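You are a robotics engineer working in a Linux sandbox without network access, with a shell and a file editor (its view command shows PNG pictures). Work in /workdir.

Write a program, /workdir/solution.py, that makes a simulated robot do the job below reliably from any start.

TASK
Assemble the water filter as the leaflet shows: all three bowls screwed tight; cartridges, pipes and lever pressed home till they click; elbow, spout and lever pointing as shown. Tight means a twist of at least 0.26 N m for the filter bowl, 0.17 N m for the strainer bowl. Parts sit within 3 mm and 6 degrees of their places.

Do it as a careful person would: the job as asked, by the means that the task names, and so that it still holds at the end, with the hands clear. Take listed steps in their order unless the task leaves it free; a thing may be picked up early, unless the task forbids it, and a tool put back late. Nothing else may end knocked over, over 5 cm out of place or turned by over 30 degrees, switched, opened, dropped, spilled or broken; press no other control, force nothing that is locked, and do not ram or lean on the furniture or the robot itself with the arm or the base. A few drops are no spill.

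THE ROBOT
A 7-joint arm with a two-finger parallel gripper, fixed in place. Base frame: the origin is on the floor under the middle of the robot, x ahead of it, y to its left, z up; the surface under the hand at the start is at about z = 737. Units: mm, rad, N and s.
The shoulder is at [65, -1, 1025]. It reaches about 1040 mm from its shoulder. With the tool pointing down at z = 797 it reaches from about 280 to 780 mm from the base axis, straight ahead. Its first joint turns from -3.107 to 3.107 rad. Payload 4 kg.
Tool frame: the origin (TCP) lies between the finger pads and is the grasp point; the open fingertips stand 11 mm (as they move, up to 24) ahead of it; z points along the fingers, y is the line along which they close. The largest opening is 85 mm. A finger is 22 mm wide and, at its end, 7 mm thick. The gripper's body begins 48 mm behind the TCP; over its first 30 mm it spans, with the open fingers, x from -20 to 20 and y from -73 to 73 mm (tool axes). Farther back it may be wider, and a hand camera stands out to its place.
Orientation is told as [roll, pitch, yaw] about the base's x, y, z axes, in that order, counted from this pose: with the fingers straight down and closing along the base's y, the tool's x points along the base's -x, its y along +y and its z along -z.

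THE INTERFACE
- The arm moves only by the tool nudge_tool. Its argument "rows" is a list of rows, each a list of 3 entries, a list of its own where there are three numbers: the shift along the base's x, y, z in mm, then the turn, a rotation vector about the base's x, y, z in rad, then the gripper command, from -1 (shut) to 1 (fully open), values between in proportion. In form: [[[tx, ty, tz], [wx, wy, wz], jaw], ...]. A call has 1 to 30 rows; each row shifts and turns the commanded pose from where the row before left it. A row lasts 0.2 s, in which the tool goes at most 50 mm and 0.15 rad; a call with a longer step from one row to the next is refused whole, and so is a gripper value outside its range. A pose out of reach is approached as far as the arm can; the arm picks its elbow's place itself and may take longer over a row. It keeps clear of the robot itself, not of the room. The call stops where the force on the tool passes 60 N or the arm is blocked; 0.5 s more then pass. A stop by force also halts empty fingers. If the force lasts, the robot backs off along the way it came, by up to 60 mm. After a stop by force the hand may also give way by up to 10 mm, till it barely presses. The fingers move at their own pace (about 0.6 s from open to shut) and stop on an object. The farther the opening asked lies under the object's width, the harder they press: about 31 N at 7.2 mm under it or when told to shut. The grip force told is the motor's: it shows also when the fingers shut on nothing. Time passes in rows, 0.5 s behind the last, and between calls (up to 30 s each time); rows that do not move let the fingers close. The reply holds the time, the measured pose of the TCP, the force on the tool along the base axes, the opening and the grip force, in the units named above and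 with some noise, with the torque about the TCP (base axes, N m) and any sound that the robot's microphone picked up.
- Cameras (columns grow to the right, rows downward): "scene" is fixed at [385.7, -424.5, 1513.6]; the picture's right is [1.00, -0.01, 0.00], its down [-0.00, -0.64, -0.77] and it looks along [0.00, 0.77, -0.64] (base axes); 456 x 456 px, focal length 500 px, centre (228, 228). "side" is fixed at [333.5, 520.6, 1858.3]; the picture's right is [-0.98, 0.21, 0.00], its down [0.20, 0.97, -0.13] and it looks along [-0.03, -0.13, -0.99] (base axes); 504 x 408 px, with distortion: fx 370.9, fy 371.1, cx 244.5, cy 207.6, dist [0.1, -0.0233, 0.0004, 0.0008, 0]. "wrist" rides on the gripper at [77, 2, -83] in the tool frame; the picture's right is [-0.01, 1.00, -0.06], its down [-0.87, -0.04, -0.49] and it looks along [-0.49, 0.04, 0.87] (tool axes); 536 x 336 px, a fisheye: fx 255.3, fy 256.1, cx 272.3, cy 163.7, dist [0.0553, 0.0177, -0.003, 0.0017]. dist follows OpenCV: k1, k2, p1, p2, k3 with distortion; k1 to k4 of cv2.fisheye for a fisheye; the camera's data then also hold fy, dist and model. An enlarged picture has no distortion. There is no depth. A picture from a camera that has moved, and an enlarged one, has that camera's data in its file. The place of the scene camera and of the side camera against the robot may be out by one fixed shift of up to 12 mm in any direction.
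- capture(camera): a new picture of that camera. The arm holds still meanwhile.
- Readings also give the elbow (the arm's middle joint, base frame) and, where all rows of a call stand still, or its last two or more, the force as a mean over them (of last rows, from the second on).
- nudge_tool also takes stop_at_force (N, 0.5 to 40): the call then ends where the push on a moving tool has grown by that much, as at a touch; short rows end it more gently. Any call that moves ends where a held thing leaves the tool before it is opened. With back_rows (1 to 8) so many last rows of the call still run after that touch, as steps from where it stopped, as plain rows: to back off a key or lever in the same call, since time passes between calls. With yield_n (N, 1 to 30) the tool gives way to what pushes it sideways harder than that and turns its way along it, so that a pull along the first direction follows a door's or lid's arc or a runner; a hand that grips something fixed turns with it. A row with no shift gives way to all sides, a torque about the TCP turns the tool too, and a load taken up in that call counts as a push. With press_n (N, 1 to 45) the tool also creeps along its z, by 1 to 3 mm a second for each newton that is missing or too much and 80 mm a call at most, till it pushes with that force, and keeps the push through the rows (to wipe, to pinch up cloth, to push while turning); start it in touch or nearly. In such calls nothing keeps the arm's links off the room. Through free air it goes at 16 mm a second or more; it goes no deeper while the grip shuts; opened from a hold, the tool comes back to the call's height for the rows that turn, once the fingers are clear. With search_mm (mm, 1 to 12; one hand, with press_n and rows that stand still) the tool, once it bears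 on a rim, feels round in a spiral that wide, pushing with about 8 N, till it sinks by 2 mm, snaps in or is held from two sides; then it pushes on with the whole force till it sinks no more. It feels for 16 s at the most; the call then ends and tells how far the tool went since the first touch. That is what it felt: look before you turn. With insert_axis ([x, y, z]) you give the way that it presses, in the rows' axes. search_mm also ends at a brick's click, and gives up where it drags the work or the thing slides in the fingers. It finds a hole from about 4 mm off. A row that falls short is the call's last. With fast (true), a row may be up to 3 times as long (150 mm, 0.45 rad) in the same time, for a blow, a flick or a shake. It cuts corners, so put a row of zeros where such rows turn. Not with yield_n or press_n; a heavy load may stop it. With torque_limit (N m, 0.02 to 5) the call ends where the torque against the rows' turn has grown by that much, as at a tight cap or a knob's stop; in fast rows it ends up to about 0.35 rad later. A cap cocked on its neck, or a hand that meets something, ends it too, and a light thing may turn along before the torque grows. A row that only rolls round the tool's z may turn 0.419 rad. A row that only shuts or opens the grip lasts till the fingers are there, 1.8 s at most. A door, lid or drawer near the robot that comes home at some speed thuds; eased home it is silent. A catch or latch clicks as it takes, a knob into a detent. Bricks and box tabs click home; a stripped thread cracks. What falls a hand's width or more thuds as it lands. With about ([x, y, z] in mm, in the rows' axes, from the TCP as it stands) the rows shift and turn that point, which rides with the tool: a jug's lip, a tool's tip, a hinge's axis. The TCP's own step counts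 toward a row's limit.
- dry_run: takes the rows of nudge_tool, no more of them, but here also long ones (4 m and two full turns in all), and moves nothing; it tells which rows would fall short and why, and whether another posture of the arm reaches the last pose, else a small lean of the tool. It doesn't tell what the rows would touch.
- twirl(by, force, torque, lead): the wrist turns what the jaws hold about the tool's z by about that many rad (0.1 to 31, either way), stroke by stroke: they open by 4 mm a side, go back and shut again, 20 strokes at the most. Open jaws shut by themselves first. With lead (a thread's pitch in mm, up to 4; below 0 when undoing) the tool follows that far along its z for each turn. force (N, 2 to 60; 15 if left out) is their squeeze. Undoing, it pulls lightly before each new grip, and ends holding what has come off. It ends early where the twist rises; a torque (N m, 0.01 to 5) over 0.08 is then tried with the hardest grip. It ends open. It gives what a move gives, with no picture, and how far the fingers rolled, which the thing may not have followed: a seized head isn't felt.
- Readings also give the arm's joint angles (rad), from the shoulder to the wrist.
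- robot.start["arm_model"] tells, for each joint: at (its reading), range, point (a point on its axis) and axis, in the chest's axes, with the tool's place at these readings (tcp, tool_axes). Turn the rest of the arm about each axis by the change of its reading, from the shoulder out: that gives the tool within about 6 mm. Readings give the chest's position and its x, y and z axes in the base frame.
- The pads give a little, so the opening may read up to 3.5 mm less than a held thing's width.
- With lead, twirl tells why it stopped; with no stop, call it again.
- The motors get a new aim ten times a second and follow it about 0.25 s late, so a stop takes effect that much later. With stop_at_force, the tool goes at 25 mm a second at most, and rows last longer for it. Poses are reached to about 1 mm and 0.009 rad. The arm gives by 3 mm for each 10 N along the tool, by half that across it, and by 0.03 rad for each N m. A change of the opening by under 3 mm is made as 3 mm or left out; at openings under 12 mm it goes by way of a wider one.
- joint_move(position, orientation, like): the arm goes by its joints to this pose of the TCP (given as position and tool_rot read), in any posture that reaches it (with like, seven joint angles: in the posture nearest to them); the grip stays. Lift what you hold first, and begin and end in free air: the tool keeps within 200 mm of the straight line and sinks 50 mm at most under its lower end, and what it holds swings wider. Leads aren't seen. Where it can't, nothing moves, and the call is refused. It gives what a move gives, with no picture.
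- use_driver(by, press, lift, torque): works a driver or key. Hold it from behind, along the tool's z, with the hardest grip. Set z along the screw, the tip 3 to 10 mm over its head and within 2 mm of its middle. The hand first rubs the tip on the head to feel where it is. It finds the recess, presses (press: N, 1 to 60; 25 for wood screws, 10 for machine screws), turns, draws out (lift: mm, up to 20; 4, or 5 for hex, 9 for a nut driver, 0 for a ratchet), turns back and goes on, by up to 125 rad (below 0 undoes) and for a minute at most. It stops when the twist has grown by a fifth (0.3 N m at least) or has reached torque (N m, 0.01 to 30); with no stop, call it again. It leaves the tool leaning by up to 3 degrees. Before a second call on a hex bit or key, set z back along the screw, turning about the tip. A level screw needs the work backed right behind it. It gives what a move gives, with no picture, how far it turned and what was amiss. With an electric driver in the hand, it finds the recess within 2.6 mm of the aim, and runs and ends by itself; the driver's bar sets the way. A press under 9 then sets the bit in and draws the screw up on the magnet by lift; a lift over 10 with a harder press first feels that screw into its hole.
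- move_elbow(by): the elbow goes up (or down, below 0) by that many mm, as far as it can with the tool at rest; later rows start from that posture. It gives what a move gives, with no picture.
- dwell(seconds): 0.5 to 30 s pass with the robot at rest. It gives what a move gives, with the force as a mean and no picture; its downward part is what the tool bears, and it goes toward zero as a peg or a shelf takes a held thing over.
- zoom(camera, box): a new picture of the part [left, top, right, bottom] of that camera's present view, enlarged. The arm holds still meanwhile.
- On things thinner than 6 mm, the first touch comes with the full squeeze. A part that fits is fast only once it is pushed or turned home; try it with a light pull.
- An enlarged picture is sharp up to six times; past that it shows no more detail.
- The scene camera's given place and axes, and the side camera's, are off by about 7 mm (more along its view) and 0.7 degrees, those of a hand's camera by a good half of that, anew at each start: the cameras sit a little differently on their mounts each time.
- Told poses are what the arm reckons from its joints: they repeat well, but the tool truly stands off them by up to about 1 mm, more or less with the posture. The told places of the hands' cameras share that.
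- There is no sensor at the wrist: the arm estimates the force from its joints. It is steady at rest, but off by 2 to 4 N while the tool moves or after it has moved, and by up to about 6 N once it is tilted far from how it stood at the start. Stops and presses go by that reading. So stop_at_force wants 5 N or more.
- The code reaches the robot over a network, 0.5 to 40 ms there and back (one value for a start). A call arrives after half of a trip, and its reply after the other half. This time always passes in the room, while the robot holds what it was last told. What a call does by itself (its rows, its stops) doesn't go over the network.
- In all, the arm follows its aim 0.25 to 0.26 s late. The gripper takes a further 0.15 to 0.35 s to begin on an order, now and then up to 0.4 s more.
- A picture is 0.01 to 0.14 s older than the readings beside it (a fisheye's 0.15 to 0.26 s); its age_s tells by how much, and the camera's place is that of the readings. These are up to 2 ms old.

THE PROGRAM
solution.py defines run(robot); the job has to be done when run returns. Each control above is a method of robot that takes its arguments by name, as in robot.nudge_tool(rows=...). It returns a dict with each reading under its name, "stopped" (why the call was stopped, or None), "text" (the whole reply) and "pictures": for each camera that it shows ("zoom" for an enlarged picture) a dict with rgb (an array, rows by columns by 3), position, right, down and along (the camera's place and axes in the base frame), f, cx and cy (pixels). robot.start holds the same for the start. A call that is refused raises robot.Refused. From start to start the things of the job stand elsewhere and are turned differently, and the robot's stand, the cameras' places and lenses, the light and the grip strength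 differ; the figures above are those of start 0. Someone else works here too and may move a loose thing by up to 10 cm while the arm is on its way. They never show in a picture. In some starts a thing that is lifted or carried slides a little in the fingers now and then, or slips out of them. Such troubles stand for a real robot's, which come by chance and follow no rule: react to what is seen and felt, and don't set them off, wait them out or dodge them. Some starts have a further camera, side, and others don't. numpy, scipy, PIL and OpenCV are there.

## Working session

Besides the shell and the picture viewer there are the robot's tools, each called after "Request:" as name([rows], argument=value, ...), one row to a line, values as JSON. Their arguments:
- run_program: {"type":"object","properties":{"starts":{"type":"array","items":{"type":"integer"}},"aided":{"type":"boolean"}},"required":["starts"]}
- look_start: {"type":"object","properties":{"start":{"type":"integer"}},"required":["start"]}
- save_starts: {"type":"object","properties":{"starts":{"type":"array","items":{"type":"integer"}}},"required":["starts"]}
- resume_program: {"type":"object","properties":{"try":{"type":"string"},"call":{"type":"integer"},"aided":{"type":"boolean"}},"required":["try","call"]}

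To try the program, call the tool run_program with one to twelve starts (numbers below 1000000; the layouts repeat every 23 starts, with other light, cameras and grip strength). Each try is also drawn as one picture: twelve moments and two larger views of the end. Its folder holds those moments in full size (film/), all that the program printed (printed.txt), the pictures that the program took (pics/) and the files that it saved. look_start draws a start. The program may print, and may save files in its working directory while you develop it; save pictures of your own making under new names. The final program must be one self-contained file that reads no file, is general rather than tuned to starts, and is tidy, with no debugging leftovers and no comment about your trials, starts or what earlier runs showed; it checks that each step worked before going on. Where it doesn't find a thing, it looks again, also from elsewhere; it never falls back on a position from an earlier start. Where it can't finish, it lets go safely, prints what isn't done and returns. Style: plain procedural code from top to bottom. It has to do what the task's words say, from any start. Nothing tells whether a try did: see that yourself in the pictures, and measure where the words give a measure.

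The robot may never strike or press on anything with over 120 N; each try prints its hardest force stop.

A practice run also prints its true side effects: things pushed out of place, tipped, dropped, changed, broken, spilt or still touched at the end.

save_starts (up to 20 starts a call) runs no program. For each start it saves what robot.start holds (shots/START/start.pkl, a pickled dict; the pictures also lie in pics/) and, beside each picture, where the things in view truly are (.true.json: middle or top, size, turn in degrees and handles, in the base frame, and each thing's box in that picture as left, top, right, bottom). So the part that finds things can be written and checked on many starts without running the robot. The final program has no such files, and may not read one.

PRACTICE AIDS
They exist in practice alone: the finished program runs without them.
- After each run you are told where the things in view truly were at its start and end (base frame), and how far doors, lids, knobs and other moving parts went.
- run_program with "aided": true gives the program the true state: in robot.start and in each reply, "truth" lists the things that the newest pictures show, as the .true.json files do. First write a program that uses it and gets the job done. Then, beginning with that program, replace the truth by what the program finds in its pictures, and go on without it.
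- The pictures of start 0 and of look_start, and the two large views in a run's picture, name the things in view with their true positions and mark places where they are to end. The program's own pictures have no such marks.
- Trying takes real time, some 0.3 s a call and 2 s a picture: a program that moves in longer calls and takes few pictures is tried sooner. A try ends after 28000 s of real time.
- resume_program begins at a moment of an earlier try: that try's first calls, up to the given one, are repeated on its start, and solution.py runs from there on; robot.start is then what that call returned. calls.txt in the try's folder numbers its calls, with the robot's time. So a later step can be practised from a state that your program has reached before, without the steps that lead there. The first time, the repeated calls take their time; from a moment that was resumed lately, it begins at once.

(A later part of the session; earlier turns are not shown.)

```bash
cd /workdir && cat src/75_stock.py src/80_grip.py
```

```text
# ---------------------------------------------------------------- keeping track of the parts

PIPES = {"link pipe": pose((-50, -30, 4)), "curved spout": pose((-40.5, 35, 4), turn(Y * 0.025))}  # in the rack
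FLAT = (3, 3, 0.05, 0.001, 0.001, 0.05)  # the freedom of a thing that only slides on the table
SEEN = 0.45  # the least share of its outline by which a thing counts as seen


def solids_at(kind, where):
    return [Record(round=solid.round, half=solid.half, into=solid.into @ inverse(where)) for solid in kind.solids]


def set_pose(job, part, where):
    """Notes where a part is; None while it is held or lost."""
    part.pose = where
    job.solids[part.name] = [] if where is None else solids_at(part.kind, where)
    if where is not None:
        part.last = carry(where, part.kind.middle)


def screens_for(job, name):
    """All that may hide the thing of this name."""
    return job.screens + [solid for other in ("manifold", *job.parts) if other != name for solid in job.solids.get(other, [])]


def swivelled(kind, where, angles):
    return [turned_about(where, carry(where, kind.middle), Z * angle) for angle in angles]


def set_manifold(job, where):
    """Notes where the manifold is, and with it the parts that sit on it."""
    for part in job.parts.values():
        if part.seated:
            set_pose(job, part, where @ inverse(job.manifold) @ part.pose)
    job.manifold = where
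    job.solids["manifold"] = solids_at(job.kinds["manifold"], where)


def track_manifold(job, views):
    """Follows a small shift of the manifold. False if the views don't show it."""
    kind = job.kinds["manifold"]
    where, share = fit_among(views, kind, swivelled(kind, job.manifold, (0, -0.03, 0.03, -0.06, 0.06)),
                             lattice((-9, 10, 3), (-9, 10, 3), (0, 1)), FLAT, screens_for(job, "manifold"))
    if share > SEEN:
        set_manifold(job, pose([*where[:2, 3], job.level], frame(Z, where[:3, 0])))
    return share > SEEN


def refind_manifold(job):
    """Looks for the manifold from above, within a hand's width of where it was."""
    kind = job.kinds["manifold"]
    for lean in (0.35, 0.0):
        toward = Z - lean * job.worktop[:3, 1]
        view = look_at(job, on_manifold(job, 45 * Z), 260, 400, toward)
        if view and not track_manifold(job, [view]):
            where, share = fit_among([view], kind, swivelled(kind, job.manifold, np.arange(-0.8, 0.8, 0.03)),
                                     lattice((-105, 106, 3), (-105, 106, 3), (0, 1)), FLAT, job.screens)
            if share > 0.35:
                set_manifold(job, where)
        view = look_at(job, on_manifold(job, 45 * Z), 160, 250, toward)
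        if view and track_manifold(job, [view]):
            return True
    return False


def align_scene_camera(job):
    """Corrects the scene camera's pose, by the manifold as the hand's camera has measured it."""
    kind, told = job.kinds["manifold"], camera_pose(job.lenses["scene"])
    for places, radius, reach in (([0], 220, 45), ([-80, 80], 100, 3)):
        views = [snap_from_afar(job, on_manifold(job, (x, 0, 45)), radius) for x in places]
        shifts = lattice((-reach, reach + 1, 1.5), (-reach, reach + 1, 1.5), (0, 1)) @ told[:3, :3].T
        where, share = fit_among(views, kind, [job.manifold], shifts, (3, 3, 6, 0.006, 0.006, 0.006),
                                 screens_for(job, "manifold"), told)
        job.corrections["scene"] = inverse(told) @ job.manifold @ inverse(where) @ views[0].pose
    job.scene_aligned = share > SEEN


def taken(job, part, where):
    """Whether something else is known to stand where a part would be."""
    spots = carry(where, part.kind.spots)
    return (np.min([distance_to(solid, spots) for solid in screens_for(job, part.name)], 0) < 0).mean() > 0.3


def leads_in(job, part, views):
    """The poses at which a part may be in some views, the likeliest first. A stray one may lie on top of something."""
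    kind = part.kind
    rests = kind.rests if part.strayed else [kind.rests[k] for k in kind.usual]
    others = job.screens + job.solids["manifold"] if part.name == "pipe rack" else screens_for(job, part.name)
    found = [lead for view in views for lead in search(job, view, kind, rests, others)]
    for view in views if part.strayed else []:
        found += [(0.9 * merit, where) for merit, where in search(job, view, kind, [shifted(lie, 30 * Z) for lie in rests], job.screens)
                  if gaps_of(job, kind.balls, where[None], (part.name,))[0] < 10 and not taken(job, part, where)]
    leads = []
    for merit, where in sorted(found, key=lambda lead: -lead[0]):
        if merit > 0.36 and all(np.linalg.norm(carry(where, kind.middle) - carry(lead, kind.middle)) > 20 for lead in leads):
            leads.append(where)
    return leads


def note_lead(job, part, where):
    """Notes where a loose part is; the rack takes its pipes along."""
    set_pose(job, part, where)
    if part.name == "pipe rack" and where is not None:
        for name, place in PIPES.items():
            if job.parts[name].racked:
                set_pose(job, job.parts[name], where @ pose(place[:3, 3] * job.scale, place[:3, :3]))


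def take_stock(job, views):
    """Finds all the parts roughly, the plainest to see first."""
    job.kinds = kit_shapes(job.scale)
    for name in ("pipe rack", *PIPES, "seal ring 1", "seal ring 2", "filter bowl 1", "filter bowl 2", "black cartridge",
                 "inlet elbow", "tap lever", "white cartridge", "strainer gauze", "strainer bowl"):
        job.parts[name] = Record(name=name, kind=job.kinds[name.rstrip(" 12")], pose=None, last=None,
                                 racked=name in PIPES, strayed=False, seated=False, fast=False, tries=0)
    set_manifold(job, job.manifold)
    for part in job.parts.values():
        if not part.racked:
            note_lead(job, part, next(iter(leads_in(job, part, views)), None))
    align_scene_camera(job)
    locate(job, job.parts["pipe rack"])
    del job.solids["unseen"]


def note_rail(job, part, view):
    """Notes the piece of rail on which a ring rests, by the run of the edges that show through the ring."""
    flat, _ = top_view(view, pose(part.pose[:3, 3]), (-20, -20), (20, 20), 0.5)
    back, right = np.gradient(flat, axis=(0, 1))
    inside = np.hypot(*np.mgrid[-20:20:0.5, -20:20:0.5]) < 19 * job.scale
    across = np.angle(((right + 1j * back) ** 2)[inside].sum()) / 2
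    rail = pose(part.pose[:3, 3], turn(Z * across))
    job.solids["rail of " + part.name] = [box(rail, (-10, -48, -20), (10, 48, 0)), box(rail, (-22, -48, -20), (22, 48, -8))]


def close_views(job, part):
    """Two views of a part from near by."""
    middle, inward = part.last, -unit(part.last * [1, 1, 0])
    if part.name in PIPES and part.pose[2, 2] > 0.7:
        front = part.pose[:3, 1] * np.sign(part.pose[:3, 1] @ inward)
        middle, sides = middle - 20 * Z, [Z + 0.9 * front + side * part.pose[:3, 0] for side in (-0.6, 0.6)]
    else:
        sides = [Z + 0.6 * inward, Z]
    size = min(part.kind.size, 60 if part.name in PIPES else 120)
    views = [look_at(job, middle, size + 25, max(210, 2.6 * size), side, screens=screens_for(job, part.name)) for side in sides]
    return [view for view in views if view]


def fit_near(job, views, part, where):
    """As fit_pose, for a loose part whose pose is roughly known, perhaps end for end."""
    kind, guesses = part.kind, [where]
    if part.name == "pipe rack" or kind.round and abs(where[2, 2]) < 0.9:
        guesses.append(turned_about(where, carry(where, kind.middle), np.pi * where[:3, 0 if kind.round else 2]))
    return max((fit_among(views, kind, swivelled(kind, guess, (0, -0.1, 0.1, -0.2, 0.2)), lattice((-9, 10, 3), (-9, 10, 3), (0, 1)),
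                          (10, 10, 1, 0.03, 0.03, 0.3), screens_for(job, part.name)) for guess in guesses), key=lambda fit: fit[1])


def inspect(job, part):
    """Measures a loose part's pose from near by. False if it isn't there."""
    views = close_views(job, part)
    if not views:
        return False
    where, share = fit_near(job, views, part, part.pose)
    if part.strayed and share < 0.8:
        odd = fit_near(job, views, part, fit_any_way(job, views, part)[0])
        if odd[1] > max(share + 0.05, 0.56) and not taken(job, part, odd[0]):
            where, share = odd
    if share > SEEN:
        note_lead(job, part, where)
        if "ring" in part.name and 7 < where[2, 3] - job.level < 20:
            note_rail(job, part, views[-1])
    return share > SEEN


def recheck(job, view):
    """Finds anew those loose parts that a view no longer shows where they were."""
    missing = []
    for part in job.parts.values():
        if part.pose is not None and not part.seated and not part.racked:
            others, points = screens_for(job, part.name), carry(part.pose, part.kind.spots)
            shown = in_picture(view, project(view, points), 15) & ~hidden_by_hand(view, points)
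            if (shown & ~blocked(others, view.pose[:3, 3], points)).mean() > 0.7:
                if fit_pose([view], part.kind, part.pose, ON_TABLE, others)[1] < 0.38:
                    missing.append((part, part.pose))
    for part, _ in missing:
        set_pose(job, part, None)
    for part, before in missing:
        leads = [lead for lead in leads_in(job, part, [view]) if np.linalg.norm(carry(lead, part.kind.middle) - part.last) < 130]
        note_lead(job, part, next(iter(leads), before))


def locate(job, part):
    """Measures where a loose part is now, and looks farther and farther round if it isn't where it was."""
    view = None if part.last is None else look_at(job, part.last, 215, 380, screens=job.screens)
    if view:
        recheck(job, view)
    if part.pose is not None and inspect(job, part):
        return True
    if part.racked and locate(job, job.parts["pipe rack"]) and inspect(job, part):
        return True
    last, part.racked = part.last, False
    for lean in (None, 0.0, 0.45):
        if lean is None:
            views = [] if last is None else [look_at(job, last, 215, 380, screens=job.screens)]
        else:
            views, part.strayed = overview(job, lean), True
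        for where in leads_in(job, part, [view for view in views if view])[:2 if lean is None else 4]:
            note_lead(job, part, where)
            if inspect(job, part):
                return True
    set_pose(job, part, None)
    return False


# ---------------------------------------------------------------- choosing grips

def grips_at(points, closing, width, tilts, depths, cost=0.0, rolls=(0 * Z,), corners=()):
    """Rows (point, approach, closing line, width, depth, offset, cost); the tilt counts from the part's -z, else its -x.

    The point lies a depth behind the middle of the fingertips, or as far inside one of their `corners`, which lets
    tilted fingers reach a part that lies low. On a round piece, the grips are also turned by the `rolls`.
    """
    first = -X if closing[2] > 0.5 else -Z
    bites = [(depth, 0) for depth in depths] + [(depth, side * (11 - depth)) for depth in corners for side in (-1, 1)]
    axes = [(turn(roll) @ turn(closing * np.radians(tilt)) @ first, turn(roll) @ closing, abs(tilt) / 200 + np.linalg.norm(roll))
            for roll in rolls for tilt in tilts]
    return [[*point, *approach, *(line * side), width, depth, offset,
             cost + skew + (max(depths) - depth + abs(offset) / 3) / 12 + 0.3 * max(3 - depth, 0)]
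            for point in points for approach, line, skew in axes for depth, offset in bites for side in (-1, 1)]


def grip_table(name):
    fan, both_ways = range(0, 181, 15), range(-180, 180, 15)
    slight, full = np.c_[[0, -0.22, 0.22, -0.44, 0.44]], np.c_[[0, -0.25, 0.25, -0.6, 0.6, -1.1, 1.1, 1.57]]
    if "ring" in name:
        return (grips_at([Z * 2], Y, 56.2, [0, 12, 24, 45, 70], [1, 2, 3, 4])
                + grips_at([(0, 24.1, 2)], Y, 8, [-15, 0, 15], [1, 2, 3, 4], 1.5, slight * X, [1.5]))
    if "cartridge" in name:
        return grips_at([Z * 22, Z * 48, Z * 62, Z * 76], Y, 31.2, fan, [5, 9, 13])
    if "filter bowl" in name:
        return grips_at([Z * 30, Z * 54, Z * 70, Z * 86], Y, 53.4, fan, [10, 17])
    if "strainer bowl" in name:
        return grips_at([Z * 30, Z * 40], Y, 36.6, fan, [6, 10, 14]) + grips_at([Z * 27], Z, 54, [0], [8], 1.0)
    if "gauze" in name:
        return (grips_at([Z * 14, Z * 32], Y, 19.6, fan, [4, 7], corners=[5])
                + grips_at([Z * 22], Z, 44, [0], [1, 5], 1.0, corners=[5]))
    if "link" in name:
        return (grips_at([Z * 56], Y, 12, range(-45, 46, 15), [6, 9])
                + grips_at([Z * 36], X, 68, both_ways, [4], 1.0, corners=[3])
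                + grips_at([Z * 56], Z, 12, both_ways, [4], 1.0, full * X, [3])
                + grips_at([(-28, 0, 25), (28, 0, 25)], X, 12, both_ways, [4], 2.0, full * Z, [3]))
    if "elbow" in name:
        return (grips_at([Z * 46], Y, 18, range(-45, 46, 15), [9], 0.0, slight * Z)
                + grips_at([(14.1, 0, 46)], X, 46.2, both_ways, [3, 6], 0.3, corners=[5])
                + grips_at([Z * 12, Z * 24], X, 11.6, both_ways, [1, 4], 0.8, full * Z, [3])
                + grips_at([(29, 0, 46)], Z, 10.6, both_ways, [1, 5], 0.8, full * X, [4]))
    if "lever" in name:
        return (grips_at([Z * 12], Y, 23.8, both_ways, [3, 7], 0.0, np.outer(range(-4, 5), Z / 4))
                + grips_at([(13.9, 0, 16)], X, 51.6, both_ways, [3, 8], 1.0, slight[:3] * Z, [2.5, 5])
                + grips_at([Z * 10.5], Z, 21, both_ways, [3, 7], 2.0))
    return (grips_at([(2, 0, 122)], Y, 12, range(-30, 91, 15), [14])
            + grips_at([(8.8, 0, 141)], Y, 12, range(-15, 91, 15), [11], 0.5)
            + grips_at([(36, 0, 150)], Y, 12, range(-60, 61, 15), [8], 1.5, slight * X)
            + grips_at([Z * 50, Z * 100], X, 12, both_ways, [4], 3.0, full * Z, [3])
            + grips_at([(36, 0, 150)], Z, 12, both_ways, [4], 3.0, slight * X, [3]))


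def clears_part(job, kind, hold, opening):
    """Whether the hand, at a pose in a part's frame, is clear of that part."""
    balls = np.vstack([hand_balls(job, opening), finger_balls(opening)])
    return min((distance_to(solid, carry(hold, balls[:, :3])) - balls[:, 3]).min() for solid in kind.solids) > 1


def grips_of(job, part):
    """The grips of a part. `hold` is the tool's pose in the part's frame, `point` lies between the pads."""
    if not hasattr(part.kind, "grips"):
        part.kind.grips = []
        for row in np.array(grip_table(part.name)):
            point, approach, closing, width = row[:3] * job.scale, row[3:6], row[6:9], row[9] * job.scale
            hold = pose(point, frame(approach, np.cross(closing, approach))) @ pose((row[11], 0, row[10] - fingertip(width)))
            if clears_part(job, part.kind, hold, width + 4):
                part.kind.grips.append(Record(hold=hold, point=point, width=width, cost=row[12], askew=None))
    return part.kind.grips


def grips_for_corner(job, part):
    """More grips for a part in a tight place: at finer tilts, and begun askew, so that the fingers turn it straight."""
    grips, up = [], part.pose[2, :3]
    for grip in grips_of(job, part):
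        if part.kind.round or grip.hold[:3, 2] @ up < -0.7 and abs(grip.hold[:3, 1] @ up) < 0.55:
            for tilt, skew in lattice((-1, 2), (-5, 6) if grip.width < 14 and abs(up[2]) < 0.5 else (0, 1)) * [0.087, 0.14]:
                hold = turned_about(grip.hold, grip.point, grip.hold[:3, 1] * tilt)
                askew = Record(hold=turned_about(hold, grip.point, up * skew), cost=grip.cost + 3 * abs(skew),
                               width=grip.width / np.cos(skew) + 22 * np.tan(abs(skew)))
                if clears_part(job, part.kind, askew.hold, askew.width + 8):
                    grips.append(Record(hold=hold, point=grip.point, width=grip.width, cost=grip.cost, askew=askew))
    return grips


def way_out(tools):
    """The steepest way up that keeps to the plane between the fingers."""
    return unit(Z - tools[..., :3, 1] * tools[..., 2:3, 1])


def pose_costs(job, part, tools, width, leeway=0.0):
    """How awkward each tool pose is for taking or leaving a part; infinite where it can't be done.

    With `leeway`, the hand may come that many mm nearer to things.
    """
    costs = np.full(len(tools), np.inf)
    opening = min(width + 9, FULL_OPENING)
    fingers, hand = np.vstack([finger_balls(width), finger_balls(opening)]), hand_balls(job, opening)
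    lowest = carry(tools, fingers[:, :3])[..., 2].min(1) - job.level
    left = np.flatnonzero((tools[:, 2, 2] < 0.1) & (np.abs(tools[:, 2, 1]) < 0.55) & (lowest > 0.2 - min(leeway, 1.5)))
    if not len(left):
        return costs
    joints, slack = joints_for(job.arm, tools[left])
    total = 2 * np.maximum(0.45 - slack, 0) + np.maximum(np.abs(joints[:, 6]) - 2.2, 0) + 2 * np.abs(tools[left, 2, 1])
    total += np.maximum(1.5 - lowest[left], 0)
    clear = (slack > max(0.08 - 0.02 * leeway, 0.03)) & (forearm_gaps(job, joints) > 10 - 2 * leeway)
    for rise in (0, 60, 20, 40):
        left, total = left[clear], total[clear]
        if not len(left):
            return costs
        raised = tools[left]
        raised[:, :3, 3] += way_out(raised) * rise
        near = gaps_of(job, fingers, raised, (part.name, "table"))
        far = gaps_of(job, hand, raised, (part.name,))
        total += 0.25 * np.maximum(1 - near / 8, 0) + 0.4 * np.maximum(1 - far / 22, 0) ** 2
        total += np.maximum(1.5 - near, 0) + 0.5 * np.maximum(4 - far, 0)
        clear = (near > 0.3 - leeway) & (far > 1 - leeway) & (joints_for(job.arm, raised)[1] > max(0.06 - 0.02 * leeway, 0.02))
    balls = np.vstack([fingers, hand])
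    for solid in job.clutter:
        total += np.clip(-(distance_to(solid, carry(tools[left], balls[:, :3])) - balls[:, 3]).min(1) / 8, 0, 4)
    costs[left[clear]] = total[clear]
    return costs


def grip_costs(job, part, grips, poses, extra=0.0, leeway=0.0):
    """For each of some poses of a part and each grip, the cost of having the hand there."""
    costs = np.zeros((len(poses), len(grips)))
    widths = np.array([grip.width for grip in grips])
    for width in set(widths):
        tools = np.array(poses)[:, None] @ np.array([grip.hold for grip in grips])[widths == width]
        costs[:, widths == width] = pose_costs(job, part, tools.reshape(-1, 4, 4), width, leeway).reshape(len(poses), -1)
    return costs + np.reshape(extra, (-1, 1)) + np.array([grip.cost for grip in grips]) / 2


def likenesses(part, where):
    """The poses that can't be told from this one."""
    return spins(where, 24 if part.kind.round else 1)


def free_spots(job, part):
    """Three places on the worktop, at an easy reach, where a part may be laid down."""
    points = carry(job.worktop, lattice(*zip(job.extent[0] + 65, job.extent[1] - 65, (15, 15)), (4, 5)))
    solids = [solid for name, solids in job.solids.items() if name not in ("table", part.name) for solid in solids]
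    room = np.min([distance_to(solid, points) for solid in solids], 0)
    merit = np.minimum(room, part.kind.size + 45) - 0.15 * np.abs(np.hypot(points[:, 0], points[:, 1]) - 520)
    spots = []
    for _ in range(3):
        spots.append(points[merit.argmax()] - 4 * Z)
        merit[np.linalg.norm(points - spots[-1], axis=1) < 90] = -np.inf
    return spots


def lowest_point(kind, poses):
    return (carry(poses, kind.balls[:, :3])[..., 2] - kind.balls[:, 3]).min(-1)


def rests_at(job, part, spot):
    """The poses in which a part may be laid down at a spot, clear of all else."""
    poses = np.array([pose(spot, turn(Z * yaw)) @ lie for lie in part.kind.rests[:2 if part.kind.round else None]
                      for yaw in np.arange(0, 6.2, 7 if part.kind.round and abs(lie[2, 2]) > 0.9 else np.pi / 4)])
    grounded = lowest_point(part.kind, poses) < job.level + 2
    return poses[grounded & (gaps_of(job, part.kind.balls, poses, ("table", part.name)) > 8)]


def best_moves(grips, starts, take, goals, leave, final):
    total = take.min(0) + leave.min(0)
    return [Record(cost=total[k], grip=grips[k], start=starts[take[:, k].argmin()], goal=goals[leave[:, k].argmin()],
                   final=final) for k in np.argsort(total)[:6] if np.isfinite(total[k])]


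def plan_moves(job, part, goals, extra=0.0):
    """Ways to take a part to one of some poses, or to a rest from where that is easier; the best first.

    Failing those, or with no goals, ways just to get it out of where it lies.
    """
    grips, starts = grips_of(job, part), likenesses(part, part.pose)
    take = grip_costs(job, part, grips, starts)
    more = grips_for_corner(job, part) if take.min() > 1.8 else []
    for leeway in (0, 3, 7) if more else ():
        costs = grip_costs(job, part, [grip.askew for grip in more], starts, 0.0, leeway)
        best = np.argsort(costs.min(0))[:30]
        grips, take = grips + [more[k] for k in best], np.hstack([take, costs[:, best]])
        if np.isfinite(take.min()):
            break
    leave = np.full((len(goals), len(grips)), np.nan) if goals else np.zeros((1, len(grips)))

    def leaving(taking):
        """The costs at the goals, worked out only for the grips that can be taken."""
        new = np.flatnonzero(np.isfinite(taking.min(0)) & np.isnan(leave[0]))
        if len(new):
            leave[:, new] = grip_costs(job, part, [grips[k] for k in new], goals, extra)
        return np.where(np.isnan(leave), np.inf, leave)

    moves = best_moves(grips, starts, take, goals, leaving(take), True) if goals else []
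    for spot in free_spots(job, part):
        if min((move.cost for move in moves), default=np.inf) < 2.6 or np.isinf(take).all():
            break
        for where in rests_at(job, part, spot):
            between = likenesses(part, where)
            there = grip_costs(job, part, grips, between)
            onward = min((there.min(0) + leaving(there).min(0)).min(), 8.0) + 1.0
            moves += best_moves(grips, starts, take, between, there + onward, False)[:1]
    moves = moves or best_moves(grips, starts, take, [None], np.zeros((1, len(grips))), False)
    return sorted(moves, key=lambda move: move.cost)
```

```bash
cd /workdir && cat src/85_hand.py src/90_steps.py
```

```text
# ---------------------------------------------------------------- taking and leaving parts

SQUEEZE = {"seal ring": 2.2, "strainer gauze": 5.0}  # mm under the width
FIRM = 9.0  # the same for rigid parts


def stand_still(job, count, **options):
    note(job, job.robot.nudge_tool(rows=[[[0, 0, 0], [0, 0, 0], job.jaw]] * count, **options), None if options else job.aim)


def set_jaws(job, opening):
    job.jaw = float(np.clip(2 * opening / FULL_OPENING - 1, -1, 1))
    stand_still(job, 3)


def drawn_back(job, tool):
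    """Where the open hand best goes to get clear of a part: steeply up, or else back along its fingers."""
    balls = np.vstack([finger_balls(job.opening), hand_balls(job, job.opening)])
    ways = [np.array([shifted(tool, unit(way_out(tool) - back * tool[:3, 2]) * far) for far in range(10, 61, 10)])
            for back in (0, 1, 6)]
    return max(ways, key=lambda way: min(gaps_of(job, balls, way, ("table",)).min(), 2))[-1]


def rise(job):
    return glide(job, drawn_back(job, job.aim), 14)


def hold(job, part, where):
    """Notes that a part is in the hand, at this pose."""
    job.held, job.within = part, inverse(job.tool) @ where
    job.load = np.column_stack([carry(job.within, part.kind.balls[:, :3]), part.kind.balls[:, 3]])
    part.racked = part.seated = False
    set_pose(job, part, None)


def held_pose(job):
    return job.tool @ job.within


def roomy_opening(job, part, where, tool, width):
    """The widest opening, within reason, at which the fingers clear what is round a part."""
    tools = np.array([shifted(tool, way_out(tool) * height) for height in (0, 20, 40)])
    for spare in (22, 16, 12):
        opening = min(width + spare, FULL_OPENING)
        balls = np.vstack([finger_balls(opening), hand_balls(job, opening)])
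        if gaps_of(job, balls, tools, (part.name, "table")).min() > 5 and clears_part(job, part.kind, inverse(where) @ tool, opening):
            return opening
    return width + 8


def reach_for(job, part, where, grip):
    """Brings the open fingers round a part, with a last look on the way. Gives the part's pose, or None."""
    tool = where @ grip.hold
    set_jaws(job, roomy_opening(job, part, where, tool, grip.width))
    if not travel(job, drawn_back(job, tool)):
        return None
    rest(job)
    view = snap(job, part.last, part.kind.size + 15)
    seen, share = fit_pose([view], part.kind, where, (0.7, 0.7, 0.01, 0.001, 0.001, 0.02), screens_for(job, part.name))
    if share < 0.36:
        return None
    if not glide(job, seen @ grip.hold, 12, stop_at_force=9):
        rise(job)
        return None
    return seen


def grasp(job, part, where, grip):
    """Grips a part. False if it isn't there, or isn't held."""
    begun = grip.askew or grip
    where = reach_for(job, part, where, begun)
    if where is None:
        return False
    set_jaws(job, grip.width - SQUEEZE.get(part.name.rstrip(" 12"), FIRM))
    if abs(job.opening + 1 - grip.width) > 4:
        set_jaws(job, max(job.opening, begun.width) + 8)
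        rise(job)
        return False
    hold(job, part, where @ begun.hold @ inverse(grip.hold))
    job.grip, job.gripped = grip, job.opening
    return True


def see_in_hand(job):
    """Measures how the held part sits between the fingers. False if it is no longer there."""
    rest(job)
    kind, where = job.held.kind, held_pose(job)
    if job.opening < job.gripped - 4 and job.opening < (job.jaw + 1) * FULL_OPENING / 2 + 1.5:
        return False
    middle = carry(where, kind.balls[:, :3].mean(0))
    views = [snap(job, middle, kind.size + 25)] + second_view(job, middle, kind.size + 25)
    squash = (job.grip.width - job.opening) / 56 if "ring" in job.held.name and job.opening > 30 else 0.0
    oval = np.diag([1 + 0.92 * squash, 1 - squash, 1, 1])
    pads, others = job.tool @ pose(14 * Z), screens_for(job, job.held.name)
    poses = [turned_about(where, pads[:3, 3], pads[:3, 1] * 0.06 * k) @ oval for k in sorted(range(-8, 9), key=abs)]
    poses += [] if kind.round else [where @ pose(axes=turn(Z * 0.08 * k)) for k in (-3, -2, -1, 1, 2, 3)]
    shifts = lattice((-15, 16, 2.5), (0, 1), (-15, 16, 2.5)) @ pads[:3, :3].T
    skew = 0.01 if kind.round else 0.03
    stayed = fit_pose(views, kind, poses[0], (0.8, 0.5, 0.8, skew, 0.6 / kind.size, skew), others, pads)
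    slid = fit_among(views, kind, poses, shifts, (1.5, 0.5, 1.5, skew, 0.05, skew), others, pads)
    where, share = slid if slid[1] > stayed[1] + 0.04 else stayed
    if share > 0.5:
        hold(job, job.held, where @ inverse(oval))
    return share > 0.6 or "ring" not in job.held.name


def let_go(job):
    """Opens the fingers and lifts them off the part."""
    part, where = job.held, held_pose(job)
    set_jaws(job, roomy_opening(job, part, where, job.tool, job.opening + 1))
    job.held, job.load = None, np.zeros((0, 4))
    set_pose(job, part, where)
    rise(job)


def give_up_for_lost(job):
    """Notes that the held part has left the fingers somewhere under the hand."""
    part = job.held
    part.strayed, part.last = True, np.array([*job.tool[:2, 3], job.level])
    job.held, job.load = None, np.zeros((0, 4))
    rest(job, 3)


def hover(job, goals, extra, height):
    """Brings the held part over the handiest of some poses, and makes sure how it sits. Gives that pose, or None."""
    part = job.held
    for _ in range(4 if len(goals) else 0):
        tools = np.array(goals) @ inverse(job.within)
        turning = [np.linalg.norm(difference(job.tool, tool)[1]) for tool in tools]
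        costs = np.minimum(pose_costs(job, part, tools, job.opening), pose_costs(job, part, tools, job.opening, 2.0) + 2)
        costs += extra + 0.05 * np.array(turning)
        usable = (k for k in np.argsort(costs)[:6] if np.isfinite(costs[k]))
        best = next((k for k in usable if plan_way(job, shifted(tools[k], Z * height)) is not None), None)
        if best is None:
            return None
        arrived = travel(job, shifted(tools[best], Z * height))
        if not see_in_hand(job):
            give_up_for_lost(job)
            return None
        if arrived and apart(part.kind, held_pose(job), shifted(goals[best], Z * height)) < 5:
            return goals[best]
    return None


def lead_to(job, where, step=12.0, **options):
    """Takes the held part straight to a pose."""
    return glide(job, where @ inverse(job.within), step, **options)


def lay_down(job, planned=None):
    """Lays the held part on the worktop: at a planned pose, else at rest at a free spot, else as it is held."""
    part, where = job.held, held_pose(job)
    spots = free_spots(job, part)
    foot = np.array([*carry(where, part.kind.middle)[:2], lowest_point(part.kind, where)])
    at_rest = [like for spot in spots for lie in rests_at(job, part, spot) for like in likenesses(part, lie)]
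    as_held = [spun @ shifted(where, -foot) for spot in spots for spun in spins(pose(spot), 12)]
    for poses in ([] if planned is None else [planned], at_rest, as_held):
        goal = hover(job, poses, 0.0, 25)
        if not job.held:
            return
        if goal is not None:
            if lead_to(job, shifted(goal, 5 * Z), stop_at_force=8):
                lead_to(job, shifted(goal, -0.5 * Z), 1.2, stop_at_force=7)
            break
    else:
        lead_to(job, shifted(held_pose(job), Z * (job.level - lowest_point(part.kind, held_pose(job)))), stop_at_force=7)
    part.strayed = True
    let_go(job)


# ---------------------------------------------------------------- the leaflet's steps

def step(kind, place, how, mouth, rest_at, home=DECK, over=None, yaws=(), top=None, pitch=None, twist=None):
    """A part's seat. Its foot meets the seat at the height `mouth`, may be let go at `rest_at` and ends at `home`;
    before that it has to pass `over` what stands there. `top` is where the part may be pushed from above."""
    return Record(kind=kind, place=place[:2], how=how, mouth=mouth, rest_at=rest_at, home=home, over=over or mouth,
                  yaws=yaws, top=top, pitch=pitch, twist=twist)


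STEPS = [
    step("seal ring", NECKS[0], "lay", 48.8, 39, top=(0, 0, 4)),
    step("seal ring", NECKS[1], "lay", 48.8, 39, top=(0, 0, 4)),
    step("white cartridge", NECKS[0], "click", 48.8, 44, top=(0, 0, 95)),
    step("black cartridge", NECKS[1], "click", 48.8, 44, top=(0, 0, 95)),
    step("filter bowl", NECKS[0], "screw", 48.8, 43.5, 37.5, over=128, pitch=3.0, twist=0.26),
    step("filter bowl", NECKS[1], "screw", 48.8, 43.5, 37.5, over=128, pitch=3.0, twist=0.26),
    step("strainer gauze", STRAINER_NECK, "stand", 44.7, 33.5),
    step("strainer bowl", STRAINER_NECK, "screw", 44.7, 38.5, 33.5, over=77, pitch=2.5, twist=0.17),
    step("link pipe", COLLETS[1:3].mean(0), "click", 53, 37, yaws=(0, np.pi), top=(0, 0, 62)),
    step("inlet elbow", COLLETS[0], "click", 53, 37, yaws=(np.pi,), top=(0, 0, 56)),
    step("tap lever", VALVE, "click", 50.5, 43, 39, yaws=(-np.pi / 2,), top=(0, 0, 21)),
    step("curved spout", COLLETS[3], "click", 53, 37, yaws=(0,), top=(30, 0, 156)),
]
DOWN = [0, 0, -1]


def seat_pose(job, seat, height, yaw=0.0):
    return job.manifold @ pose(np.array([*seat.place, height]) * job.scale, turn(Z * yaw))


def bumps(job, part, poses):
    """For each pose of a part on the manifold: infinite where it would touch another part, else zero."""
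    return np.where(gaps_of(job, part.kind.balls, np.array(poses), ("manifold", part.name)) < 2, np.inf, 0.0)


def seat_goals(job, part, seat):
    """The poses in which a part may be put on its seat, and what each costs: one that points can be turned later."""
    if len(seat.yaws) != 1:
        return [seat_pose(job, seat, seat.rest_at, yaw) for yaw in seat.yaws or np.arange(24) * np.pi / 12], 0.0
    off = np.arange(-11, 13) * np.pi / 12
    goals = [seat_pose(job, seat, seat.rest_at, yaw) for yaw in seat.yaws[0] + off]
    return goals, np.where(off == 0, 0.0, 0.6 + 0.15 * np.abs(off) + bumps(job, part, goals))


def foot_height(job, where):
    return (where[2, 3] - job.level) / job.scale


def yaw_of(job, where):
    return bearing((inverse(job.manifold) @ where)[:3, 0])


def yaw_missing(job, seat, where):
    """The turn that would make a part point as the leaflet shows."""
    return min((wrap(yaw - yaw_of(job, where)) for yaw in seat.yaws), key=abs, default=0.0)


def press(job, depth):
    """Pushes down on what should go that deep, harder and harder up to 50 N. True if it clicks.

    The arm gives upward and outward under the push, so its aim goes on well past the part's home and leans inward.
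    """
    set_jaws(job, 0.0)
    start, before, inward, unloaded = job.aim, job.clicks, -unit(job.tool[:3, 3] * [1, 1, 0]), job.force[2]
    ends = max(depth, 0) + np.array([15, 25, 35, 45])
    for first, last in zip([0, *ends], ends):
        way = [shifted(start, inward * 0.22 * max(far - depth + 2, 0) - Z * far) for far in np.arange(first, last, 1.25)]
        if not follow(job, way, stop_at_force=float(np.clip(50 + unloaded - job.force[2], 5, 40))):
            break
        job.aim = way[-1]
        if job.clicks > before or start[2, 3] - job.tool[2, 3] > depth + 9:
            break
    glide(job, shifted(job.tool, 0.5 * Z))
    return job.clicks > before


def line_up(job, seat):
    """Holds the part over its seat, with both freshly measured. Gives the yaw to lower it at, or None."""
    for attempt in range(2):
        goal = hover(job, *seat_goals(job, job.held, seat), (seat.over - seat.rest_at) * job.scale + 24)
        if goal is None:
            return None
        yaw, middle = yaw_of(job, goal), on_manifold(job, [seat.place[0] * 0.7, 0, 45])
        if track_manifold(job, [snap(job, goal[:3, 3], 120)] + second_view(job, middle, 130)):
            return yaw
        if attempt == 0 and not refind_manifold(job):
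            return None
    return yaw


def ease_over(job, seat, yaw):
    """Works a ring, which the grip makes oval, over the neck's rim: first the side by one finger, then the other."""
    way = [shifted(seat_pose(job, seat, seat.mouth + height, yaw), job.tool[:3, 1] * aside) @ inverse(job.within)
           for aside, height in ((1.5, 1), (1.5, -2), (-1.5, -2), (-1.5, -4.5), (0, -4.5))]
    follow(job, np.repeat(way, 3, 0))


def put_on_seat(job, seat):
    """Sets the held part on its seat, feeling for the way in where it bears on the rim. False if it won't go."""
    within = seat.mouth - 0.4 * (seat.mouth - seat.rest_at)
    for attempt in range(4):
        yaw = line_up(job, seat)
        if yaw is None:
            return False
        goal = seat_pose(job, seat, seat.rest_at, yaw)
        free = lead_to(job, seat_pose(job, seat, seat.over + 8, yaw), stop_at_force=9)
        if free and seat.over > seat.mouth:
            free = lead_to(job, seat_pose(job, seat, seat.mouth + 10, yaw), stop_at_force=9) and see_in_hand(job)
        if free and lead_to(job, seat_pose(job, seat, seat.mouth + 3, yaw), stop_at_force=9):
            if seat.how == "lay":
                ease_over(job, seat, yaw)
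            smooth = lead_to(job, goal, 1.0, stop_at_force=7)
            if foot_height(job, held_pose(job)) > within and seat.how != "lay" and (attempt or seat.how == "screw"):
                stand_still(job, 2, press_n=8, insert_axis=DOWN, search_mm=3)
            if foot_height(job, held_pose(job)) < within and seat.yaws and not smooth:
                glide(job, shifted(job.tool, Z * min(goal[2, 3] - held_pose(job)[2, 3], 0)), 1.0, stop_at_force=14)
                see_in_hand(job)
            if foot_height(job, held_pose(job)) < within and np.linalg.norm((held_pose(job) - goal)[:2, 3]) < 6:
                return True
        glide(job, shifted(job.tool, Z * (seat.over + 15 - foot_height(job, held_pose(job))) * job.scale), 10)
    return False


def pick_up(job, part, goals, extra):
    """Finds a loose part and lifts it, in a grip that suits one of some poses. Gives the move begun, or None."""
    if not locate(job, part):
        part.tries += 1
        return None
    moves = plan_moves(job, part, goals, extra)
    if not moves and goals and part.tries:
        make_room(job, part)
    moves = [move for move in moves[:8] if move.cost < moves[0].cost + 2]
    move = moves[2 * part.tries % len(moves)] if moves else None
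    if move is None or not grasp(job, part, move.start, move.grip):
        part.tries += 1
        return None
    part.tries = 0
    glide(job, shifted(job.aim, way_out(job.tool) * 60), 10)
    if "ring" in part.name and not see_in_hand(job):
        give_up_for_lost(job)
        return None
    return move


def make_room(job, part):
    """Lays aside the loose part that is nearest to one that can't be gripped."""
    others = [other for other in job.parts.values() if other.pose is not None and other is not part
              and not (other.seated or other.racked or other.name == "pipe rack")]
    for other in sorted(others, key=lambda other: np.linalg.norm(other.last - part.last)):
        move = np.linalg.norm(other.last - part.last) < 170 and pick_up(job, other, [], 0.0)
        if move:
            lay_down(job, move.goal)
            return


def bring(job, part, seat):
    """Takes a loose part to its seat, or a stage nearer to it. A push fit that is held true is pressed home at once."""
    move = pick_up(job, part, *seat_goals(job, part, seat))
    clicks = job.clicks
    if move and move.final and put_on_seat(job, seat):
        where = held_pose(job)
        if seat.how == "click" and held_true(move.grip) and abs(yaw_missing(job, seat, where)) < 0.04:
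            press(job, (foot_height(job, where) - seat.home) * job.scale)
            part.tries += 1
        let_go(job)
        part.seated, part.fast = True, seat.how == "click" and job.clicks > clicks
    elif job.held:
        lay_down(job, None if move.final else move.goal)


def held_true(grip):
    """Whether a grip takes a part by its flanks, over its foot, so that it neither swivels nor tips under a push."""
    return abs(grip.hold[1, 1]) > 0.8 and abs(grip.point[0]) < 12


def examine(job, part, seat):
    """Measures how a part sits on its seat. False if it isn't seen there."""
    for _ in range(2):
        views = close_views(job, part) + second_view(job, part.last, part.kind.size + 40)
        if track_manifold(job, [snap(job, part.pose[:3, 3], 150)]) or not refind_manifold(job):
            break
    height = np.clip(foot_height(job, part.pose), seat.home, seat.mouth)
    where = seat_pose(job, seat, height, yaw_of(job, part.pose))
    poses = [where @ pose(axes=turn(Z * 0.08 * k)) for k in sorted(range(-5, 6), key=abs)] if seat.yaws else [where]
    if seat.how in ("lay", "stand"):
        poses += [spun @ pose(axes=turn(Y * lean)) for spun in spins(where, 16) for lean in (0.17, 0.34)]
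    shifts = (lattice((0, 1), (0, 1), (seat.home, seat.mouth + 3, 1.5)) - Z * height) * job.scale
    where, share = fit_among(views, part.kind, poses, shifts, (1, 1, 3, 0.03, 0.03, 0.1), screens_for(job, part.name),
                             pose(where[:3, 3]))
    if share > SEEN:
        set_pose(job, part, where)
    return share > SEEN


def sits_right(job, part, seat):
    """Whether a part is seen in its place. A thin ring's two faces look alike, so its height counts for less."""
    off = (part.pose - seat_pose(job, seat, seat.home))[:3, 3] * [1, 1, 0.5 if seat.how == "lay" else 1]
    upright = angle_between(part.pose[:3, 2], Z) < 0.08
    return np.linalg.norm(off) < 2.6 and upright and abs(yaw_missing(job, seat, part.pose)) < 0.1


def plan_turn(job, part, seat):
    """A grip of a part on its seat, and the poses by which it turns toward where it should point; or None."""
    grips, plans = grips_of(job, part), []
    start, missing = yaw_of(job, part.pose), yaw_missing(job, seat, part.pose)
    for angle in (missing, missing - np.sign(missing) * 2 * np.pi):
        turns = np.linspace(0, angle, int(abs(angle) / 0.12) + 2)
        way = [part.pose] + [seat_pose(job, seat, seat.rest_at, start + yaw) for yaw in turns]
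        if bumps(job, part, way[2:]).any():
            continue
        costs = np.maximum.accumulate(grip_costs(job, part, grips, way))[2:] + abs(angle) / 6
        costs += 2 * np.add.outer(np.abs(angle - turns[1:]) + (turns[1:] != angle), [not held_true(grip) for grip in grips])
        end, grip = np.unravel_index(costs.argmin(), costs.shape)
        plans.append(Record(cost=costs.min(), grip=grips[grip], way=np.array(way[1:end + 3])))
    return min((plan for plan in plans if np.isfinite(plan.cost)), key=lambda plan: plan.cost, default=None)


def point_and_press(job, part, seat):
    """Turns a part that stands loose on its seat, and presses it home once it points as it should. True if it clicks."""
    plan, clicked = plan_turn(job, part, seat), False
    if plan is None or not grasp(job, part, part.pose, plan.grip):
        return False
    follow(job, plan.way @ inverse(job.within), torque_limit=0.6)
    for _ in range(3):
        if job.reply["stopped"] or not see_in_hand(job):
            break
        missing = yaw_missing(job, seat, held_pose(job))
        if not 0.025 < abs(missing) < 0.2:
            if abs(missing) < 0.2 and held_true(plan.grip):
                clicked = press(job, (foot_height(job, held_pose(job)) - seat.home) * job.scale)
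            break
        glide(job, turned_about(job.aim, plan.way[-1, :3, 3], Z * missing), torque_limit=0.6)
    let_go(job)
    part.seated = True
    return clicked


def push_from_above(job, part, seat):
    """Pushes a part home with the fingertips: shut for a push fit, astride the neck for a ring. True if it clicks."""
    top, opening = carry(part.pose, np.multiply(seat.top, job.scale)), 0.0
    if seat.how == "lay":
        top, opening = seat_pose(job, seat, seat.mouth + 8)[:3, 3], 44.4 * job.scale + 3
    tools = np.array(spins(pose(top + Z * (fingertip(opening) + 3), FINGERS_DOWN), 24))
    costs = pose_costs(job, part, tools, opening) + 20 * np.abs(tools[:, :3, 0] @ part.pose[:3, 2])
    tool, clicked = tools[costs.argmin()], False
    set_jaws(job, opening)
    if np.isinf(costs.min()) or not travel(job, shifted(tool, 30 * Z)):
        return False
    if glide(job, tool, 10, stop_at_force=9):
        if seat.how == "lay":
            glide(job, shifted(tool, Z * ((seat.home - seat.mouth - 3) * job.scale - 3)), 1.0, stop_at_force=14)
            set_jaws(job, opening + 16)
        else:
            clicked = press(job, (foot_height(job, part.pose) - seat.home) * job.scale + 3)
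    rise(job)
    return clicked


def clear_sweep(job, part, place, width):
    """With the fingers down round a part: the pose where the longest clear roll begins, and how long that is."""
    tools = np.array(spins(pose(place, FINGERS_DOWN), 120))
    clear = np.isfinite(pose_costs(job, part, tools, width, -3.5)) & (np.abs(joints_for(job.arm, tools)[0][:, 6]) < 2.7)
    runs = [np.argmin(np.roll(clear, -k)) for k in range(len(tools))]
    return tools[np.argmax(runs)], (max(runs) - 1) * 2 * np.pi / len(tools)


def screw_tight(job, part, seat):
    """Screws a bowl down stroke by stroke: briskly while it runs free, then slowly till it resists.

    As the reading wavers, it has to stand well over the twist asked twice in a row; or, where the pads slip at less,
    to balk at the very start of three strokes running.
    """
    width, lead = 2 * part.kind.radius - 1, seat.pitch / (2 * np.pi)
    top = seat_pose(job, seat, foot_height(job, part.pose))[:3, 3] + Z * part.kind.height
    start, sweep = clear_sweep(job, part, top + Z * (fingertip(width) - 20), width)
    free = (foot_height(job, part.pose) - seat.home - 1.5) * job.scale / lead
    set_jaws(job, width + 10)
    if sweep < 0.5 or not travel(job, shifted(start, 45 * Z)):
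        return False

    def roll(first, last, pace, **options):
        """Rolls down the thread or back; gives how far into the stroke the hand then is."""
        angles = np.linspace(first, last, int(abs(last - first) / pace) + 2)[1:]
        for some in np.array_split(angles, len(angles) // 28 + 1):
            if not follow(job, [start @ pose(Z * max(a, first) * lead, turn(Z * a)) for a in some], **options):
                break
        return some.mean() + wrap(bearing((inverse(start) @ job.tool)[:3, 0]) - some.mean())

    tight, balks, ready = False, 0, glide(job, start, 12, stop_at_force=9)
    while ready and not tight:
        set_jaws(job, width - 3)
        angle, stops = roll(0.0, min(free, sweep), 0.145, torque_limit=seat.twist + 0.3) if free > 0.1 else 0.0, []
        if angle < sweep - 0.1:
            set_jaws(job, 0.0)
        while angle < sweep - 0.1 and not tight and len(stops) < 5:
            angle = roll(angle, sweep - 0.05, 0.04, torque_limit=seat.twist + 0.1)
            stops.append(angle)
            for _ in range(2):
                if job.reply["stopped"]:
                    angle = roll(angle, min(angle + 0.2, sweep + 0.03), 0.008, torque_limit=seat.twist + 0.25)
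                    tight = "torque" in str(job.reply["stopped"])
        balks = balks + 1 if stops and stops[0] < 0.25 else 0
        tight = tight or balks == 3
        set_jaws(job, width + 10)
        free -= max(angle, 0.5)
        if not tight:
            ready = free > -20 and roll(angle, 0.0, 0.145, torque_limit=1.0) < 0.1
            start = start @ pose(Z * angle * lead)
    rise(job)
    return tight


def fasten(job, part, seat):
    """Does what a part that is on its seat still needs. True if it clicked or came tight."""
    if seat.how == "screw":
        return screw_tight(job, part, seat)
    part.tries += 1
    if seat.yaws and (part.tries % 2 or abs(yaw_missing(job, seat, part.pose)) > 0.06):
        return point_and_press(job, part, seat)
    if seat.how == "click" or seat.how == "lay" and part.tries < 3:
        return push_from_above(job, part, seat)
    part.seated, part.tries = False, 0
    return False


def check_seat(job, part, seat):
    """Looks whether a part that was left on its seat, or lost over it, is there."""
    if part.pose is None:
        set_pose(job, part, seat_pose(job, seat, seat.rest_at, *seat.yaws[:1]))
    part.seated = True
    if not (examine(job, part, seat) or examine(job, part, seat)):
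        part.seated, part.strayed = False, True
        set_pose(job, part, None)


def do_step(job, seat):
    """Carries out one step of the leaflet, with fresh tries till it is seen to have worked. False if it never is."""
    parts = [part for part in job.parts.values() if seat.kind in part.name and not part.seated]
    for _ in range(14):
        part = min(parts, key=lambda part: (not part.seated, part.tries, not part.strayed))
        if part.pose is None and part.tries > 1:
            break
        if part.seated:
            part.fast = fasten(job, part, seat) or part.fast
        else:
            bring(job, part, seat)
        lost = part.pose is None and part.last is not None
        if part.seated or lost and np.linalg.norm((part.last - seat_pose(job, seat, 0)[:3, 3])[:2]) < 25:
            check_seat(job, part, seat)
        if part.seated and sits_right(job, part, seat) and (part.fast or seat.how in ("lay", "stand")):
            return True
    return False


def stand_clear(job):
    """Puts down what is held and takes the open hand up and away from the work."""
    if job.held:
        lay_down(job)
    glide(job, shifted(job.aim, Z * max(job.level + 260 - job.tool[2, 3], 1)), stop_at_force=12)
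    set_jaws(job, FULL_OPENING)


def run(robot):
    left = list(STEPS)
    try:
        for _ in range(2):
            job = begin(robot)
            views = learn_room(job)
            if views:
                take_stock(job, views)
                while left and do_step(job, left[0]):
                    left.pop(0)
                break
    except robot.Refused as refusal:
        print("The robot refused a call:", refusal)
    stand_clear(job)
    print("Not done: " + ", ".join(seat.kind for seat in left) if left else "The water filter is assembled.")
```

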